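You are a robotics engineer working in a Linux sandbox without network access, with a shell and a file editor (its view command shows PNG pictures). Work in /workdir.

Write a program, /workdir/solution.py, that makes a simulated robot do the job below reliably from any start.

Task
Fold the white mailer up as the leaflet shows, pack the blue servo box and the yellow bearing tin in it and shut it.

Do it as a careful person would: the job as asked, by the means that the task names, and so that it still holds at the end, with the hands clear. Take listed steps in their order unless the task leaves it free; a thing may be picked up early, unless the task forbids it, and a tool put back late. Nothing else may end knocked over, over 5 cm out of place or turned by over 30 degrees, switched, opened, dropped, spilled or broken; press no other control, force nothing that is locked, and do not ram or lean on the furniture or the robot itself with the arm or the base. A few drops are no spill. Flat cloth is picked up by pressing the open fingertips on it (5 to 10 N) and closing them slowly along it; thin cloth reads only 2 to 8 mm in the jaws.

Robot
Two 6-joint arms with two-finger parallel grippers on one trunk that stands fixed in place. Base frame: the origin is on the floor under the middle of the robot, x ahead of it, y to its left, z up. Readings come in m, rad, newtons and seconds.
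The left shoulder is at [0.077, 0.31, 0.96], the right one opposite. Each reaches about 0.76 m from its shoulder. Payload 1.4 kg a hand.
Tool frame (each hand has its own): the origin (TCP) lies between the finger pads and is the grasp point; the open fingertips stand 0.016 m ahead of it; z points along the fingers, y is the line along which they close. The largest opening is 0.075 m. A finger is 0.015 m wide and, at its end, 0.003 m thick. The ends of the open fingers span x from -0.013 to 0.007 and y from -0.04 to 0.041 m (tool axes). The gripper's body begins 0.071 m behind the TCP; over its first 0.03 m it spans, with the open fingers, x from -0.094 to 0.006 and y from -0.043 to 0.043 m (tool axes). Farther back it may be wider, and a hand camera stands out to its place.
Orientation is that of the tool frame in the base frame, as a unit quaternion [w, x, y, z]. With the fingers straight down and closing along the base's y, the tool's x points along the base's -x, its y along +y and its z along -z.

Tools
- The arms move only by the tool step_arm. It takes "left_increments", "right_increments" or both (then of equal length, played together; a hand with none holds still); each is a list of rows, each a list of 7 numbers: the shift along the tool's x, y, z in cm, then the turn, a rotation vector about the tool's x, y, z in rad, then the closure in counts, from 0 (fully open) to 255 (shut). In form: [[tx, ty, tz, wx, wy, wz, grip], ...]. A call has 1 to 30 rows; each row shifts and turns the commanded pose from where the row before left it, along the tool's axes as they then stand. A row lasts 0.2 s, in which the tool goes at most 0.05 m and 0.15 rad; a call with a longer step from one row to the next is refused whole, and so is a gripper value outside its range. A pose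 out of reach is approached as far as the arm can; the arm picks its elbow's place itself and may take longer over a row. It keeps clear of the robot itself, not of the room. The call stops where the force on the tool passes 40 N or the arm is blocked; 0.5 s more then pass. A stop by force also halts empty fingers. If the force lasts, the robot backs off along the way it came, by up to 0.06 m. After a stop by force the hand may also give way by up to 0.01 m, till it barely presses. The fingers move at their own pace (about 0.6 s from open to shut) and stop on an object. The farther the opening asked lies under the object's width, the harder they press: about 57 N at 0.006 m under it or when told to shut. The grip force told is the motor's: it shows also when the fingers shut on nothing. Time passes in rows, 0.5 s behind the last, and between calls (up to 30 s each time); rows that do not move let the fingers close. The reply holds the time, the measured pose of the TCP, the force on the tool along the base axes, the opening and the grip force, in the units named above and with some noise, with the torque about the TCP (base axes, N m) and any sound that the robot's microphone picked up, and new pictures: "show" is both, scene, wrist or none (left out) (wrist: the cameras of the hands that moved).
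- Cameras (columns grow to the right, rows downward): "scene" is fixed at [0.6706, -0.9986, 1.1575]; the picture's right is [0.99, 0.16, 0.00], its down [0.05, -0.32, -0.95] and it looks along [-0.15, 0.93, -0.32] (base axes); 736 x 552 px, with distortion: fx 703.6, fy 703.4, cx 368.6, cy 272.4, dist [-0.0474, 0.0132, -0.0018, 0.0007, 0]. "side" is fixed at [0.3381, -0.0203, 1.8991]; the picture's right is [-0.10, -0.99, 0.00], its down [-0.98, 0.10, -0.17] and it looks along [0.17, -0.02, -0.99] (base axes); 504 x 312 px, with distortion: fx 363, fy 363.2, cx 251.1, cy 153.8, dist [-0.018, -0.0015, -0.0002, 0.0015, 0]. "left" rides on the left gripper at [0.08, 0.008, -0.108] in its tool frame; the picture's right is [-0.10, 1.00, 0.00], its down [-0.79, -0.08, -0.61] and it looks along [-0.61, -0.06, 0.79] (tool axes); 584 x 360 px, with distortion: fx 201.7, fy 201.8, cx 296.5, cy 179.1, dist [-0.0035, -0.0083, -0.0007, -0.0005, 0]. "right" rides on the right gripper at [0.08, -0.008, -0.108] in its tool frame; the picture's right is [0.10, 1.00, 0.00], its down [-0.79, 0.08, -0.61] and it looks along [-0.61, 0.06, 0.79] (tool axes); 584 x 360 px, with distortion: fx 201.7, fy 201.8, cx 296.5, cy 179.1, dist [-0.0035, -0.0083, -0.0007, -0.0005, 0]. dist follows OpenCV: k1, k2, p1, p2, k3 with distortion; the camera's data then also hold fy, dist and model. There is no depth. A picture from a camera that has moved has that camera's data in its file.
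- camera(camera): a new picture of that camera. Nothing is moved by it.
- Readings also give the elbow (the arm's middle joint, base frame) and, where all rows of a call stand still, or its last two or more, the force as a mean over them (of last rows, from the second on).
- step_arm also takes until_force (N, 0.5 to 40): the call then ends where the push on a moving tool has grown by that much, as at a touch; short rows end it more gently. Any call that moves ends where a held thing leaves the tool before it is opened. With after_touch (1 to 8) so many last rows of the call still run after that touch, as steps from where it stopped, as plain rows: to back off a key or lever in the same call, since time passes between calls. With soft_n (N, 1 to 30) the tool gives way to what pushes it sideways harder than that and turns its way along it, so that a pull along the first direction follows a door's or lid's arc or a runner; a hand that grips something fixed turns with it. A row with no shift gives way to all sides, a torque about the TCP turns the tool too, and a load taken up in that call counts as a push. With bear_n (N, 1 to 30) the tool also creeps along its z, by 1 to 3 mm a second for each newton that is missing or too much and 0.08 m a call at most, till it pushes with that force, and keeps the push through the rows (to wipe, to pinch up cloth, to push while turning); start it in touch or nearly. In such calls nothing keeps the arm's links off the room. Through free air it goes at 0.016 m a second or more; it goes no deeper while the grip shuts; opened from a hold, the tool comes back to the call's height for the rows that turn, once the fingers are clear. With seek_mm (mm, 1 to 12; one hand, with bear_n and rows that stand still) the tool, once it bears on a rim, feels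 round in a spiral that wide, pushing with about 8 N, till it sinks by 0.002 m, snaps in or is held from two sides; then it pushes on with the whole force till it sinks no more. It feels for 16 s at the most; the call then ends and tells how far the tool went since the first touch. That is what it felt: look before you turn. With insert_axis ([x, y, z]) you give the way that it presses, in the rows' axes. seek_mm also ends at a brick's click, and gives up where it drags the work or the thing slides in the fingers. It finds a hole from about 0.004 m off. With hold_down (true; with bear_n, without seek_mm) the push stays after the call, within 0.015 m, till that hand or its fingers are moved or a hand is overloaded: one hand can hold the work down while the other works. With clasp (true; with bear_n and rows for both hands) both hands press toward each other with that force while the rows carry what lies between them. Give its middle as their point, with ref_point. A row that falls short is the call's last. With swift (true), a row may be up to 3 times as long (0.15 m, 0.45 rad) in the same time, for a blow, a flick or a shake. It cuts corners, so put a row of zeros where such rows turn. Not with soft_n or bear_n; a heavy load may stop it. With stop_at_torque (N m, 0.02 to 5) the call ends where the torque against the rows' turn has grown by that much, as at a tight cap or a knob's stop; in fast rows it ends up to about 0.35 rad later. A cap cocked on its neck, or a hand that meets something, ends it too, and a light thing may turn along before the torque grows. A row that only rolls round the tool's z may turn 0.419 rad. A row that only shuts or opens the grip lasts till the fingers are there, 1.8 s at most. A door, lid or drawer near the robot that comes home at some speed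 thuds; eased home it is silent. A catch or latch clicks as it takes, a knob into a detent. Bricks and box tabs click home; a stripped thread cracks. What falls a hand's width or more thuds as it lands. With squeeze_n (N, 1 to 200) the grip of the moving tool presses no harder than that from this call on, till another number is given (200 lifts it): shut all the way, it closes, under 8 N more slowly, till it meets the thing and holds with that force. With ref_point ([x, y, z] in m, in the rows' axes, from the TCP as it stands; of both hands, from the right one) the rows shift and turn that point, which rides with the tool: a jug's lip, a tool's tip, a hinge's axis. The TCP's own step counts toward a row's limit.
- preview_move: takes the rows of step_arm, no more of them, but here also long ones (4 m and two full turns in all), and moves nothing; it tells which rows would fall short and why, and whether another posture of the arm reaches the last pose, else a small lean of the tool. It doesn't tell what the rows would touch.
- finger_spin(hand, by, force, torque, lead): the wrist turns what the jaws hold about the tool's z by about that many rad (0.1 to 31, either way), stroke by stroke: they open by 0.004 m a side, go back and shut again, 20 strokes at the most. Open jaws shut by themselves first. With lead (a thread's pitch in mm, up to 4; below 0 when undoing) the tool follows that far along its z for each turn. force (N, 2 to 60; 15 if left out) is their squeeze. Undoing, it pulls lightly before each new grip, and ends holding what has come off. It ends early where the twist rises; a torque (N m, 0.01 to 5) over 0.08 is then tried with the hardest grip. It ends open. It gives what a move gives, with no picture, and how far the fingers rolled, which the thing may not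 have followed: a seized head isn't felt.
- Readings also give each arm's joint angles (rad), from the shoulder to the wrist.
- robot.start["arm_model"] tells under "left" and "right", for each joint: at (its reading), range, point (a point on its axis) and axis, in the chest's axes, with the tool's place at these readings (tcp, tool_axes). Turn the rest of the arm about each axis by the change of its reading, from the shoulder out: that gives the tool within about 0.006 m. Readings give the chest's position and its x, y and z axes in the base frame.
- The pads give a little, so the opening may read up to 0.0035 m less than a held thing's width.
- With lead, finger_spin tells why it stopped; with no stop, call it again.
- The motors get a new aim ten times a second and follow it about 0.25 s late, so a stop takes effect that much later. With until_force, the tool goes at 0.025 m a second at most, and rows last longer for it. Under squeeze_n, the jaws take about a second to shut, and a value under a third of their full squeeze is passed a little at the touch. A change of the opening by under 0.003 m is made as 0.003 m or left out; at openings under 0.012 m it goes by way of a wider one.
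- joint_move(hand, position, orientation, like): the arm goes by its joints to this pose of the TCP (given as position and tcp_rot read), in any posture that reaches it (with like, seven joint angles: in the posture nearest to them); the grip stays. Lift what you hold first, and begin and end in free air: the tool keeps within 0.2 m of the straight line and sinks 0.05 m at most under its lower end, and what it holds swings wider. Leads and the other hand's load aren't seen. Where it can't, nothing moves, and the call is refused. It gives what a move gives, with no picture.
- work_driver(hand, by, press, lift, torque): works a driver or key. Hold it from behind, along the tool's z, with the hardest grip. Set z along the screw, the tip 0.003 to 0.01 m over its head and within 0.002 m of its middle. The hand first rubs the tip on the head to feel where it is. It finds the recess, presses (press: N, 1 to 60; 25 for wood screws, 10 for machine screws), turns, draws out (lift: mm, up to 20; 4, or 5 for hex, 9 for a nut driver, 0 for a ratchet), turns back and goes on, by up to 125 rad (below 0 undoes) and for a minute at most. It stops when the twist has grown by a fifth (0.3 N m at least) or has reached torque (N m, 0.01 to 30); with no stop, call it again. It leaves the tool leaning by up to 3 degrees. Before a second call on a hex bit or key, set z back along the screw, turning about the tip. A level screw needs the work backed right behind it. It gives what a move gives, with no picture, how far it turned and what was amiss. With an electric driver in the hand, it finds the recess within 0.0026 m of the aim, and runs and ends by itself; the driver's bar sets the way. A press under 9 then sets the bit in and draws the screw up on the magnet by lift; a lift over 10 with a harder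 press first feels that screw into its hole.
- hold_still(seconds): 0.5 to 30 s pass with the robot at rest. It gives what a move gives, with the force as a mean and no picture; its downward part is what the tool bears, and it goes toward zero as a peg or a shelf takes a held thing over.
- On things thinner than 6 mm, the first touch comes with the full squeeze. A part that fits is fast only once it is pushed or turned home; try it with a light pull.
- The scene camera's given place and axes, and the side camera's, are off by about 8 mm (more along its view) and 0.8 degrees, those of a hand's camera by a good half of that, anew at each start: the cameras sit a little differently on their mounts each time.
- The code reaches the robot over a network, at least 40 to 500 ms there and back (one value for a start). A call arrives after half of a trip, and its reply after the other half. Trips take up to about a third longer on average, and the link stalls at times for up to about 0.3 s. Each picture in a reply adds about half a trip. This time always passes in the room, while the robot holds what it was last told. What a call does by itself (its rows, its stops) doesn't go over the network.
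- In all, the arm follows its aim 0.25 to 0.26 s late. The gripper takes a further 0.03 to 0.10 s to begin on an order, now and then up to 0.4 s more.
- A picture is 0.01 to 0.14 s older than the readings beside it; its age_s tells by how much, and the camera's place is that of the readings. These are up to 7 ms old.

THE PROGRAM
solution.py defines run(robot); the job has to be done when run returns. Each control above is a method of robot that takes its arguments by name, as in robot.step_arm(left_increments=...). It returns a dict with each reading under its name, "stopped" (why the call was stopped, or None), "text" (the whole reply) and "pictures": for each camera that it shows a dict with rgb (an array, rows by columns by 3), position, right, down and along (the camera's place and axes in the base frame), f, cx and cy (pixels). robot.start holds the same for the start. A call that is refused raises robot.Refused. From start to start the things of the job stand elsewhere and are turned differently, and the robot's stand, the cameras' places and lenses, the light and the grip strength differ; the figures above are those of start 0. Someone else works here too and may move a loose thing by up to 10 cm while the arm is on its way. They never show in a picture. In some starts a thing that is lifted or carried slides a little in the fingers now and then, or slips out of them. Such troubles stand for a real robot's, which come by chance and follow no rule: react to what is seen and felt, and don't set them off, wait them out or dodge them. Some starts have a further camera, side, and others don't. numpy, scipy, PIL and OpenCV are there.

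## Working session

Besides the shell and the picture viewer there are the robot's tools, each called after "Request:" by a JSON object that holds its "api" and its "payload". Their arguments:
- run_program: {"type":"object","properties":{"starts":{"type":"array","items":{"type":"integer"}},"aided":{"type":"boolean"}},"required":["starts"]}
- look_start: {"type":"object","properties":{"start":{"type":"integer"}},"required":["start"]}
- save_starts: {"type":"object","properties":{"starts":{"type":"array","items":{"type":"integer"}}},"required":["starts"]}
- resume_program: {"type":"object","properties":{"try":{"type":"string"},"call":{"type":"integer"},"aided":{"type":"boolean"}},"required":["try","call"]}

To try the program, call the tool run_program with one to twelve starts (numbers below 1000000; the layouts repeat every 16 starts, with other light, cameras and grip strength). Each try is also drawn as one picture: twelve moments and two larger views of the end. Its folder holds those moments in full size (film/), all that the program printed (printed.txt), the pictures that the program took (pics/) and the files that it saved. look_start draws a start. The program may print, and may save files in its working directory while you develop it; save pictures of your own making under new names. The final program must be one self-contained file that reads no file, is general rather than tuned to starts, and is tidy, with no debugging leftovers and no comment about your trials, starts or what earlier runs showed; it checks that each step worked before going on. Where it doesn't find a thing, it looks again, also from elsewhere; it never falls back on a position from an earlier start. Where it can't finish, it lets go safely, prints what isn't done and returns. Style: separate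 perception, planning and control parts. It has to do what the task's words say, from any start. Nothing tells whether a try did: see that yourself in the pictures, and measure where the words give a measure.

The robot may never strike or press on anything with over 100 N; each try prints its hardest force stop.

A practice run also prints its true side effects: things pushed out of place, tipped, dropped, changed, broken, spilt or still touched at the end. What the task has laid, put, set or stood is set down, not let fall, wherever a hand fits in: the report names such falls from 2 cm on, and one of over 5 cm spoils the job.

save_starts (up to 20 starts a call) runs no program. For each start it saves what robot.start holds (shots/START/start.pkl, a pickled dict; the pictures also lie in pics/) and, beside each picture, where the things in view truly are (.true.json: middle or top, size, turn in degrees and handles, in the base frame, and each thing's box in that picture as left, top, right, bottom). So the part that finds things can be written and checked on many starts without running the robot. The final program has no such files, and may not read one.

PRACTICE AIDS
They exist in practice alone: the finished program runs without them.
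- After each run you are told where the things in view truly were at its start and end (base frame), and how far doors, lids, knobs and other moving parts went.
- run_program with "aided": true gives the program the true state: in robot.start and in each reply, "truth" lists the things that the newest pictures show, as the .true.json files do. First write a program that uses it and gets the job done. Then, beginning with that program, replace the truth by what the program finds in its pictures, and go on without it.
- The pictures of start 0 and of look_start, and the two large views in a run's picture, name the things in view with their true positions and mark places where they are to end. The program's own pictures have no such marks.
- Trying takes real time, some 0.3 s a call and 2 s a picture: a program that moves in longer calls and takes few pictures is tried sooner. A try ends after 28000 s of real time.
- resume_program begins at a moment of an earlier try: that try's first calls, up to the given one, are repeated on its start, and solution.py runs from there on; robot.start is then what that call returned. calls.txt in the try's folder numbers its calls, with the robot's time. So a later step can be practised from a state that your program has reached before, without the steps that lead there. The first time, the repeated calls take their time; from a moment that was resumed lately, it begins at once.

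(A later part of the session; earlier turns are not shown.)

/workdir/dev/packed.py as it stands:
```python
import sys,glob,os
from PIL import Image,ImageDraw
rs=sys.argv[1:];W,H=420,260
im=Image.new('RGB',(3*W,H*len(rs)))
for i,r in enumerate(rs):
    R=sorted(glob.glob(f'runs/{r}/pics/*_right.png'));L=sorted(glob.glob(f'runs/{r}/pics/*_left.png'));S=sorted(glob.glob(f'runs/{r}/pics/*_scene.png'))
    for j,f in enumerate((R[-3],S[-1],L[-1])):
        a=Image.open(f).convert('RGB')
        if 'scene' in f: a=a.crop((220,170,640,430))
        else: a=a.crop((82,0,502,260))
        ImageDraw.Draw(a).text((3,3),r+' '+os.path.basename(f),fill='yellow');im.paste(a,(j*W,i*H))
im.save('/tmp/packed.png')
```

Request:
{"api": "run_program", "payload": {"starts": [106,107,108,109,110,111], "aided": false}}

```text
start 106: the program ran to its end; ended at 1203 s after 323 calls; force stops 0; side effects: none; picture: runs/141_start106/film.png
truly, at the start (base frame, m): white mailer middle [0.431, -0.095, 0.741], turned -58.0 degrees; blue servo box middle [0.555, 0.224, 0.75], turned 175.0 degrees; white mailer inside top [0.434, -0.093, 0.743], turned -58.0 degrees; yellow bearing tin middle [0.467, -0.39, 0.748], turned -28.0 degrees; white mailer front wall middle [0.358, -0.14, 0.741], turned to 0.0 degrees (shut 90.0, open 0.0); white mailer right front ear middle [0.421, -0.241, 0.741], turned to -0.0 degrees (shut 90.0, open 0.0); white mailer right outer wall middle [0.498, -0.204, 0.741], turned to -0.0 degrees (shut 90.0, open 0.0); white mailer left front ear middle [0.296, -0.037, 0.741], turned to -0.0 degrees (shut 90.0, open 0.0); white mailer right wall top middle [0.515, -0.232, 0.741], turned to 0.0 degrees (shut 90.0, open 0.0); white mailer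 right inner wall middle [0.532, -0.259, 0.741], turned to 0.0 degrees (shut 90.0, open 0.0); white mailer left outer wall middle [0.364, 0.014, 0.741], turned to -0.0 degrees (shut 90.0, open 0.0); white mailer back wall middle [0.504, -0.05, 0.741], turned to -0.0 degrees (shut 90.0, open 0.0); white mailer right back ear middle [0.566, -0.153, 0.741], turned to 0.0 degrees (shut 90.0, open 0.0); white mailer left wall top middle [0.347, 0.042, 0.741], turned to 0.0 degrees (shut 90.0, open 0.0); white mailer left back ear middle [0.44, 0.052, 0.741], turned to 0.0 degrees (shut 90.0, open 0.0); white mailer left inner wall middle [0.33, 0.07, 0.741], turned to 0.0 degrees (shut 90.0, open 0.0)
truly, at the end (base frame, m): white mailer right wall top middle [0.399, -0.096, 0.8], turned to 93.2 degrees (shut 90.0, open 0.0); white mailer left wall top middle [0.387, 0.094, 0.8], turned to 92.4 degrees (shut 90.0, open 0.0); white mailer right outer wall middle [0.399, -0.099, 0.771], turned to 89.5 degrees (shut 90.0, open 0.0); white mailer left outer wall middle [0.386, 0.097, 0.771], turned to 89.5 degrees (shut 90.0, open 0.0); white mailer right inner wall middle [0.399, -0.092, 0.771], turned to 86.1 degrees (shut 90.0, open 0.0); white mailer right lid wing middle [0.399, -0.083, 0.777], turned to 103.3 degrees (shut 90.0, open 0.0); white mailer left inner wall middle [0.387, 0.09, 0.771], turned to 86.9 degrees (shut 90.0, open 0.0); white mailer left lid wing middle [0.388, 0.081, 0.777], turned to 103.3 degrees (shut 90.0, open 0.0); white mailer lid middle [0.393, -0.001, 0.798], turned to 91.4 degrees (shut 90.0, open 0.0); white mailer front wall middle [0.336, -0.005, 0.771], turned to 89.4 degrees (shut 90.0, open 0.0); white mailer back wall middle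 [0.449, 0.003, 0.771], turned to 91.0 degrees (shut 90.0, open 0.0)
truly, parts that move: white mailer front wall turns from 90 (shut) to 0 (open) degrees: 0 at the start, 0 to 140.6 on the way, 89.4 at the end; white mailer right front ear turns from 90 (shut) to 0 (open) degrees: -0 at the start, -16.9 to 93 on the way, 89.5 at the end; white mailer right outer wall turns from 90 (shut) to 0 (open) degrees: -0 at the start, -0.1 to 90.4 on the way, 89.5 at the end; white mailer left front ear turns from 90 (shut) to 0 (open) degrees: -0 at the start, -16.9 to 90.8 on the way, 89.5 at the end; white mailer right wall top turns from 90 (shut) to 0 (open) degrees: 0 at the start, 0 to 99.2 on the way, 93.2 at the end; white mailer right inner wall turns from 90 (shut) to 0 (open) degrees: 0 at the start, 0 to 105.8 on the way, 86.1 at the end; white mailer left outer wall turns from 90 (shut) to 0 (open) degrees: -0 at the start, -0.1 to 90.4 on the way, 89.5 at the end; white mailer back wall turns from 90 (shut) to 0 (open) degrees: -0 at the start, -0 to 146.4 on the way, 91 at the end
The mailer is folded, packed and shut.

start 107: the program ran to its end; ended at 1267 s after 329 calls; force stops 0; side effects: none; picture: runs/141_start107/film.png
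truly, at the start (base frame, m): white mailer middle [0.434, -0.181, 0.741], turned -91.0 degrees; blue servo box middle [0.511, 0.228, 0.75], turned -123.0 degrees; white mailer inside top [0.438, -0.181, 0.743], turned -91.0 degrees; yellow bearing tin middle [0.492, -0.456, 0.748], turned 34.0 degrees; white mailer right front ear middle [0.347, -0.3, 0.741], turned to -0.0 degrees (shut 90.0, open 0.0); white mailer right inner wall middle [0.431, -0.374, 0.741], turned to 0.0 degrees (shut 90.0, open 0.0); white mailer right wall top middle [0.432, -0.342, 0.741], turned to 0.0 degrees (shut 90.0, open 0.0); white mailer right outer wall middle [0.432, -0.309, 0.741], turned to -0.0 degrees (shut 90.0, open 0.0); white mailer front wall middle [0.348, -0.18, 0.741], turned to 0.0 degrees (shut 90.0, open 0.0)
truly, at the end (base frame, m): white mailer right wall top middle [0.41, -0.1, 0.8], turned to 92.3 degrees (shut 90.0, open 0.0); white mailer left wall top middle [0.407, 0.09, 0.8], turned to 93.0 degrees (shut 90.0, open 0.0); white mailer right outer wall middle [0.41, -0.104, 0.771], turned to 89.5 degrees (shut 90.0, open 0.0); white mailer left outer wall middle [0.407, 0.094, 0.771], turned to 89.5 degrees (shut 90.0, open 0.0); white mailer right inner wall middle [0.41, -0.096, 0.771], turned to 87.0 degrees (shut 90.0, open 0.0); white mailer right lid wing middle [0.41, -0.087, 0.777], turned to 103.3 degrees (shut 90.0, open 0.0); white mailer left inner wall middle [0.407, 0.086, 0.771], turned to 86.3 degrees (shut 90.0, open 0.0); white mailer left lid wing middle [0.408, 0.077, 0.777], turned to 103.3 degrees (shut 90.0, open 0.0); white mailer lid middle [0.409, -0.005, 0.798], turned to 91.3 degrees (shut 90.0, open 0.0); white mailer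 front wall middle [0.352, -0.006, 0.771], turned to 89.3 degrees (shut 90.0, open 0.0); white mailer back wall middle [0.464, -0.004, 0.771], turned to 91.1 degrees (shut 90.0, open 0.0)
truly, parts that move: white mailer right front ear turns from 90 (shut) to 0 (open) degrees: -0 at the start, -21.3 to 90 on the way, 89.5 at the end; white mailer right inner wall turns from 90 (shut) to 0 (open) degrees: 0 at the start, 0 to 110.4 on the way, 87 at the end; white mailer right wall top turns from 90 (shut) to 0 (open) degrees: 0 at the start, 0 to 99 on the way, 92.3 at the end; white mailer right outer wall turns from 90 (shut) to 0 (open) degrees: -0 at the start, -0.2 to 90.4 on the way, 89.5 at the end; white mailer front wall turns from 90 (shut) to 0 (open) degrees: 0 at the start, 0 to 142.6 on the way, 89.3 at the end; white mailer right back ear turns from 90 (shut) to 0 (open) degrees: 0 at the start, -20.8 to 90 on the way, 89.5 at the end; white mailer back wall turns from 90 (shut) to 0 (open) degrees: -0 at the start, -0 to 145.9 on the way, 91.1 at the end; white mailer left front ear turns from 90 (shut) to 0 (open) degrees: -0 at the start, -21.3 to 90.7 on the way, 89.5 at the end
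The mailer is folded, packed and shut.

start 108: the program ran to its end; ended at 1314 s after 343 calls; force stops 0; side effects: none; picture: runs/141_start108/film.png
truly, at the start (base frame, m): white mailer middle [0.427, 0.054, 0.741], turned -139.0 degrees; blue servo box middle [0.4, 0.32, 0.75], turned 137.0 degrees; white mailer inside top [0.43, 0.051, 0.743], turned -139.0 degrees; yellow bearing tin middle [0.501, -0.326, 0.748], turned 18.0 degrees; white mailer right inner wall middle [0.281, -0.073, 0.741], turned to 0.0 degrees (shut 90.0, open 0.0); white mailer right wall top middle [0.306, -0.052, 0.741], turned to 0.0 degrees (shut 90.0, open 0.0); white mailer right back ear middle [0.392, -0.089, 0.741], turned to 0.0 degrees (shut 90.0, open 0.0); white mailer right outer wall middle [0.331, -0.03, 0.741], turned to -0.0 degrees (shut 90.0, open 0.0); white mailer right lid wing middle [0.457, -0.147, 0.741], turned to 0.0 degrees (shut 90.0, open 0.0); white mailer right front ear middle [0.281, 0.039, 0.741], turned to -0.0 degrees (shut 90.0, open 0.0); white mailer front wall middle [0.371, 0.118, 0.741], turned to 0.0 degrees (shut 90.0, open 0.0); white mailer back wall middle [0.484, -0.011, 0.741], turned to -0.0 degrees (shut 90.0, open 0.0); white mailer left front ear middle [0.463, 0.196, 0.741], turned to -0.0 degrees (shut 90.0, open 0.0); white mailer lid middle [0.539, -0.075, 0.741], turned to -0.0 degrees (shut 90.0, open 0.0); white mailer left outer wall middle [0.524, 0.137, 0.741], turned to -0.0 degrees (shut 90.0, open 0.0); white mailer tuck flap middle [0.592, -0.136, 0.741], turned to -0.0 degrees (shut 90.0, open 0.0)
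truly, at the end (base frame, m): white mailer middle [0.4, -0.001, 0.741], turned -90.0 degrees; white mailer right wall top middle [0.401, -0.097, 0.8], turned to 92.4 degrees (shut 90.0, open 0.0); white mailer left wall top middle [0.4, 0.094, 0.8], turned to 93.4 degrees (shut 90.0, open 0.0); white mailer right outer wall middle [0.401, -0.1, 0.771], turned to 89.5 degrees (shut 90.0, open 0.0); white mailer left outer wall middle [0.4, 0.097, 0.771], turned to 89.5 degrees (shut 90.0, open 0.0); white mailer right inner wall middle [0.401, -0.093, 0.771], turned to 86.9 degrees (shut 90.0, open 0.0); white mailer left inner wall middle [0.4, 0.09, 0.771], turned to 85.9 degrees (shut 90.0, open 0.0); white mailer right lid wing middle [0.401, -0.083, 0.777], turned to 103.2 degrees (shut 90.0, open 0.0); white mailer left lid wing middle [0.401, 0.081, 0.777], turned to 103.3 degrees (shut 90.0, open 0.0); white mailer lid middle [0.401, -0.001, 0.798], turned to 91.4 degrees (shut 90.0, open 0.0); white mailer front wall middle [0.344, -0.002, 0.771], turned to 89.2 degrees (shut 90.0, open 0.0); white mailer tuck flap middle [0.347, -0.002, 0.77], turned to 88.1 degrees (shut 90.0, open 0.0)
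truly, parts that move: white mailer right inner wall turns from 90 (shut) to 0 (open) degrees: 0 at the start, 0 to 110.9 on the way, 86.9 at the end; white mailer right wall top turns from 90 (shut) to 0 (open) degrees: 0 at the start, 0 to 99 on the way, 92.4 at the end; white mailer right back ear turns from 90 (shut) to 0 (open) degrees: 0 at the start, -17.7 to 97.1 on the way, 89.5 at the end; white mailer right outer wall turns from 90 (shut) to 0 (open) degrees: -0 at the start, -0.2 to 90.9 on the way, 89.5 at the end; white mailer right lid wing turns from 90 (shut) to 0 (open) degrees: 0 at the start, 0 to 172 on the way, 103.2 at the end; white mailer right front ear turns from 90 (shut) to 0 (open) degrees: -0 at the start, -20.5 to 94.8 on the way, 89.5 at the end; white mailer front wall turns from 90 (shut) to 0 (open) degrees: 0 at the start, 0 to 142.2 on the way, 89.2 at the end; white mailer back wall turns from 90 (shut) to 0 (open) degrees: -0 at the start, -0 to 144.5 on the way, 91 at the end
The mailer is folded, packed and shut.

start 109: the program ran to its end; ended at 1471 s after 373 calls; force stops 1, the hardest at 40 N; side effects: none; picture: runs/141_start109/film.png
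truly, at the start (base frame, m): white mailer middle [0.317, -0.038, 0.741], turned -121.0 degrees; blue servo box middle [0.408, 0.28, 0.75], turned 88.0 degrees; white mailer inside top [0.321, -0.04, 0.743], turned -121.0 degrees; yellow bearing tin middle [0.461, -0.342, 0.748], turned 95.0 degrees; white mailer right back ear middle [0.328, -0.184, 0.741], turned to 0.0 degrees (shut 90.0, open 0.0); white mailer right outer wall middle [0.251, -0.147, 0.741], turned to -0.0 degrees (shut 90.0, open 0.0); white mailer right wall top middle [0.234, -0.175, 0.741], turned to 0.0 degrees (shut 90.0, open 0.0); white mailer back wall middle [0.391, -0.082, 0.741], turned to -0.0 degrees (shut 90.0, open 0.0); white mailer right inner wall middle [0.217, -0.203, 0.741], turned to 0.0 degrees (shut 90.0, open 0.0); white mailer right front ear middle [0.183, -0.096, 0.741], turned to -0.0 degrees (shut 90.0, open 0.0); white mailer right lid wing middle [0.407, -0.219, 0.741], turned to 0.0 degrees (shut 90.0, open 0.0); white mailer front wall middle [0.244, 0.007, 0.741], turned to 0.0 degrees (shut 90.0, open 0.0); white mailer lid middle [0.463, -0.126, 0.741], turned to -0.0 degrees (shut 90.0, open 0.0); white mailer left front ear middle [0.307, 0.109, 0.741], turned to -0.0 degrees (shut 90.0, open 0.0); white mailer left outer wall middle [0.384, 0.072, 0.741], turned to -0.0 degrees (shut 90.0, open 0.0); white mailer left back ear middle [0.452, 0.021, 0.741], turned to 0.0 degrees (shut 90.0, open 0.0)
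truly, at the end (base frame, m): white mailer middle [0.425, 0.002, 0.741], turned -90.0 degrees; white mailer left wall top middle [0.424, 0.097, 0.8], turned to 93.0 degrees (shut 90.0, open 0.0); white mailer right wall top middle [0.425, -0.093, 0.8], turned to 93.5 degrees (shut 90.0, open 0.0); white mailer left outer wall middle [0.424, 0.101, 0.771], turned to 89.5 degrees (shut 90.0, open 0.0); white mailer right outer wall middle [0.425, -0.096, 0.771], turned to 89.5 degrees (shut 90.0, open 0.0); white mailer left inner wall middle [0.424, 0.093, 0.771], turned to 86.3 degrees (shut 90.0, open 0.0); white mailer right inner wall middle [0.425, -0.089, 0.771], turned to 85.8 degrees (shut 90.0, open 0.0); white mailer left lid wing middle [0.425, 0.084, 0.777], turned to 103.3 degrees (shut 90.0, open 0.0); white mailer right lid wing middle [0.425, -0.08, 0.777], turned to 103.3 degrees (shut 90.0, open 0.0); white mailer lid middle [0.425, 0.002, 0.798], turned to 91.4 degrees (shut 90.0, open 0.0); white mailer front wall middle [0.368, 0.002, 0.771], turned to 89.4 degrees (shut 90.0, open 0.0); white mailer tuck flap middle [0.371, 0.002, 0.77], turned to 88.1 degrees (shut 90.0, open 0.0); white mailer back wall middle [0.481, 0.002, 0.771], turned to 91.0 degrees (shut 90.0, open 0.0); mailer leaflet middle [0.752, -0.042, 0.873], turned -97.0 degrees
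truly, parts that move: white mailer right back ear turns from 90 (shut) to 0 (open) degrees: 0 at the start, -21 to 95.4 on the way, 89.5 at the end; white mailer right outer wall turns from 90 (shut) to 0 (open) degrees: -0 at the start, -0.2 to 90.5 on the way, 89.5 at the end; white mailer right wall top turns from 90 (shut) to 0 (open) degrees: 0 at the start, 0 to 99.2 on the way, 93.5 at the end; white mailer back wall turns from 90 (shut) to 0 (open) degrees: -0 at the start, -0.2 to 146 on the way, 91 at the end; white mailer right inner wall turns from 90 (shut) to 0 (open) degrees: 0 at the start, -0.1 to 105.6 on the way, 85.8 at the end; white mailer right front ear turns from 90 (shut) to 0 (open) degrees: -0 at the start, -25.9 to 92.9 on the way, 89.5 at the end; white mailer right lid wing turns from 90 (shut) to 0 (open) degrees: 0 at the start, -0.3 to 172 on the way, 103.3 at the end; white mailer front wall turns from 90 (shut) to 0 (open) degrees: 0 at the start, 0 to 95.4 on the way, 89.4 at the end
While folding the front wall: the left hand was held back.
While folding the front wall: stopped in row 11 (right hand): the force on the tool passed its limit at 40 N.
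The mailer is folded, packed and shut.

start 110: the program ran to its end; ended at 1254 s after 339 calls; force stops 0; side effects: none; picture: runs/141_start110/film.png
truly, at the start (base frame, m): white mailer middle [0.395, -0.116, 0.741], turned -108.0 degrees; blue servo box middle [0.403, 0.227, 0.75], turned 86.0 degrees; white mailer inside top [0.399, -0.117, 0.743], turned -108.0 degrees; yellow bearing tin middle [0.445, -0.33, 0.748], turned -106.0 degrees; white mailer left front ear middle [0.351, 0.025, 0.741], turned to -0.0 degrees (shut 90.0, open 0.0); white mailer right outer wall middle [0.355, -0.237, 0.741], turned to -0.0 degrees (shut 90.0, open 0.0); white mailer right wall top middle [0.345, -0.269, 0.741], turned to 0.0 degrees (shut 90.0, open 0.0); white mailer right inner wall middle [0.335, -0.299, 0.741], turned to 0.0 degrees (shut 90.0, open 0.0); white mailer right front ear middle [0.277, -0.203, 0.741], turned to -0.0 degrees (shut 90.0, open 0.0); white mailer right back ear middle [0.438, -0.256, 0.741], turned to 0.0 degrees (shut 90.0, open 0.0); white mailer front wall middle [0.313, -0.089, 0.741], turned to 0.0 degrees (shut 90.0, open 0.0); white mailer back wall middle [0.477, -0.142, 0.741], turned to -0.0 degrees (shut 90.0, open 0.0); white mailer left outer wall middle [0.434, 0.006, 0.741], turned to -0.0 degrees (shut 90.0, open 0.0); white mailer left wall top middle [0.444, 0.037, 0.741], turned to 0.0 degrees (shut 90.0, open 0.0); white mailer right lid wing middle [0.524, -0.272, 0.741], turned to 0.0 degrees (shut 90.0, open 0.0); white mailer left inner wall middle [0.454, 0.068, 0.741], turned to 0.0 degrees (shut 90.0, open 0.0)
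truly, at the end (base frame, m): white mailer middle [0.405, 0.012, 0.741], turned -86.0 degrees; white mailer right wall top middle [0.411, -0.083, 0.8], turned to 93.3 degrees (shut 90.0, open 0.0); white mailer left wall top middle [0.398, 0.107, 0.8], turned to 92.8 degrees (shut 90.0, open 0.0); white mailer right outer wall middle [0.411, -0.086, 0.771], turned to 89.5 degrees (shut 90.0, open 0.0); white mailer left outer wall middle [0.398, 0.11, 0.771], turned to 89.5 degrees (shut 90.0, open 0.0); white mailer right inner wall middle [0.411, -0.079, 0.771], turned to 86.0 degrees (shut 90.0, open 0.0); white mailer right lid wing middle [0.411, -0.07, 0.777], turned to 103.3 degrees (shut 90.0, open 0.0); white mailer left inner wall middle [0.398, 0.103, 0.771], turned to 86.5 degrees (shut 90.0, open 0.0); white mailer left lid wing middle [0.4, 0.094, 0.777], turned to 103.3 degrees (shut 90.0, open 0.0); white mailer lid middle [0.405, 0.012, 0.798], turned to 91.4 degrees (shut 90.0, open 0.0); white mailer front wall middle [0.348, 0.008, 0.771], turned to 89.4 degrees (shut 90.0, open 0.0); mailer leaflet middle [0.818, -0.048, 0.873], turned -93.0 degrees
truly, parts that move: white mailer left front ear turns from 90 (shut) to 0 (open) degrees: -0 at the start, -28.9 to 96.5 on the way, 89.5 at the end; white mailer right outer wall turns from 90 (shut) to 0 (open) degrees: -0 at the start, -0.2 to 90.4 on the way, 89.5 at the end; white mailer right wall top turns from 90 (shut) to 0 (open) degrees: 0 at the start, 0 to 98.7 on the way, 93.3 at the end; white mailer right inner wall turns from 90 (shut) to 0 (open) degrees: 0 at the start, 0 to 105.2 on the way, 86 at the end; white mailer right front ear turns from 90 (shut) to 0 (open) degrees: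 -0 at the start, -28.9 to 90.8 on the way, 89.5 at the end; white mailer right back ear turns from 90 (shut) to 0 (open) degrees: 0 at the start, -21.9 to 92.1 on the way, 89.5 at the end; white mailer front wall turns from 90 (shut) to 0 (open) degrees: 0 at the start, 0 to 144.3 on the way, 89.4 at the end; white mailer back wall turns from 90 (shut) to 0 (open) degrees: -0 at the start, -0 to 146.3 on the way, 91 at the end
The mailer is folded, packed and shut.

start 111: the program ran to its end; ended at 1337 s after 330 calls; force stops 0; side effects: none; picture: runs/141_start111/film.png
truly, at the start (base frame, m): white mailer middle [0.341, -0.129, 0.741], turned -76.0 degrees; blue servo box middle [0.376, 0.259, 0.75], turned -104.0 degrees; white mailer inside top [0.345, -0.128, 0.743], turned -76.0 degrees; yellow bearing tin middle [0.43, -0.411, 0.748], turned -126.0 degrees; white mailer left inner wall middle [0.295, 0.059, 0.741], turned to 0.0 degrees (shut 90.0, open 0.0); white mailer left wall top middle [0.303, 0.027, 0.741], turned to 0.0 degrees (shut 90.0, open 0.0); white mailer left outer wall middle [0.311, -0.005, 0.741], turned to -0.0 degrees (shut 90.0, open 0.0); white mailer left front ear middle [0.23, -0.033, 0.741], turned to -0.0 degrees (shut 90.0, open 0.0); white mailer left back ear middle [0.395, 0.008, 0.741], turned to 0.0 degrees (shut 90.0, open 0.0); white mailer right front ear middle [0.288, -0.265, 0.741], turned to -0.0 degrees (shut 90.0, open 0.0); white mailer right outer wall middle [0.372, -0.253, 0.741], turned to -0.0 degrees (shut 90.0, open 0.0); white mailer right wall top middle [0.38, -0.285, 0.741], turned to 0.0 degrees (shut 90.0, open 0.0); white mailer front wall middle [0.258, -0.149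, 0.741], turned to 0.0 degrees (shut 90.0, open 0.0); white mailer right inner wall middle [0.387, -0.316, 0.741], turned to 0.0 degrees (shut 90.0, open 0.0); white mailer right back ear middle [0.452, -0.225, 0.741], turned to 0.0 degrees (shut 90.0, open 0.0); white mailer left lid wing middle [0.482, 0.018, 0.741], turned to 0.0 degrees (shut 90.0, open 0.0)
truly, at the end (base frame, m): white mailer middle [0.418, -0.009, 0.741], turned -91.0 degrees; white mailer right wall top middle [0.417, -0.104, 0.8], turned to 93.1 degrees (shut 90.0, open 0.0); white mailer left wall top middle [0.419, 0.086, 0.8], turned to 92.7 degrees (shut 90.0, open 0.0); white mailer right outer wall middle [0.417, -0.107, 0.771], turned to 89.5 degrees (shut 90.0, open 0.0); white mailer left outer wall middle [0.419, 0.09, 0.771], turned to 89.5 degrees (shut 90.0, open 0.0); white mailer right inner wall middle [0.417, -0.1, 0.771], turned to 86.2 degrees (shut 90.0, open 0.0); white mailer right lid wing middle [0.418, -0.091, 0.777], turned to 103.3 degrees (shut 90.0, open 0.0); white mailer left inner wall middle [0.419, 0.083, 0.771], turned to 86.6 degrees (shut 90.0, open 0.0); white mailer left lid wing middle [0.419, 0.073, 0.777], turned to 103.3 degrees (shut 90.0, open 0.0); white mailer lid middle [0.418, -0.009, 0.798], turned to 91.4 degrees (shut 90.0, open 0.0); white mailer front wall middle [0.361, -0.008, 0.771], turned to 89.4 degrees (shut 90.0, open 0.0); white mailer back wall middle [0.474, -0.009, 0.771], turned to 91.0 degrees (shut 90.0, open 0.0); mailer leaflet middle [0.746, -0.149, 0.873], turned -97.0 degrees
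truly, parts that move: white mailer left inner wall turns from 90 (shut) to 0 (open) degrees: 0 at the start, 0 to 110.4 on the way, 86.6 at the end; white mailer left wall top turns from 90 (shut) to 0 (open) degrees: 0 at the start, -0.4 to 95.7 on the way, 92.7 at the end; white mailer left outer wall turns from 90 (shut) to 0 (open) degrees: -0 at the start, -0.1 to 90.4 on the way, 89.5 at the end; white mailer left front ear turns from 90 (shut) to 0 (open) degrees: -0 at the start, -26.4 to 90 on the way, 89.5 at the end; white mailer left back ear turns from 90 (shut) to 0 (open) degrees: 0 at the start, -21.3 to 91.5 on the way, 89.5 at the end; white mailer right front ear turns from 90 (shut) to 0 (open) degrees: -0 at the start, -26.4 to 94.9 on the way, 89.5 at the end; white mailer right outer wall turns from 90 (shut) to 0 (open) degrees: -0 at the start, -0.1 to 91 on the way, 89.5 at the end; white mailer right wall top turns from 90 (shut) to 0 (open) degrees: 0 at the start, 0 to 99.1 on the way, 93.1 at the end
The mailer is folded, packed and shut.
```

```bash
cd /workdir; python3 dev/packed.py 141_start1{06,07,08,09,10,11}
```

```text
(no output)
```

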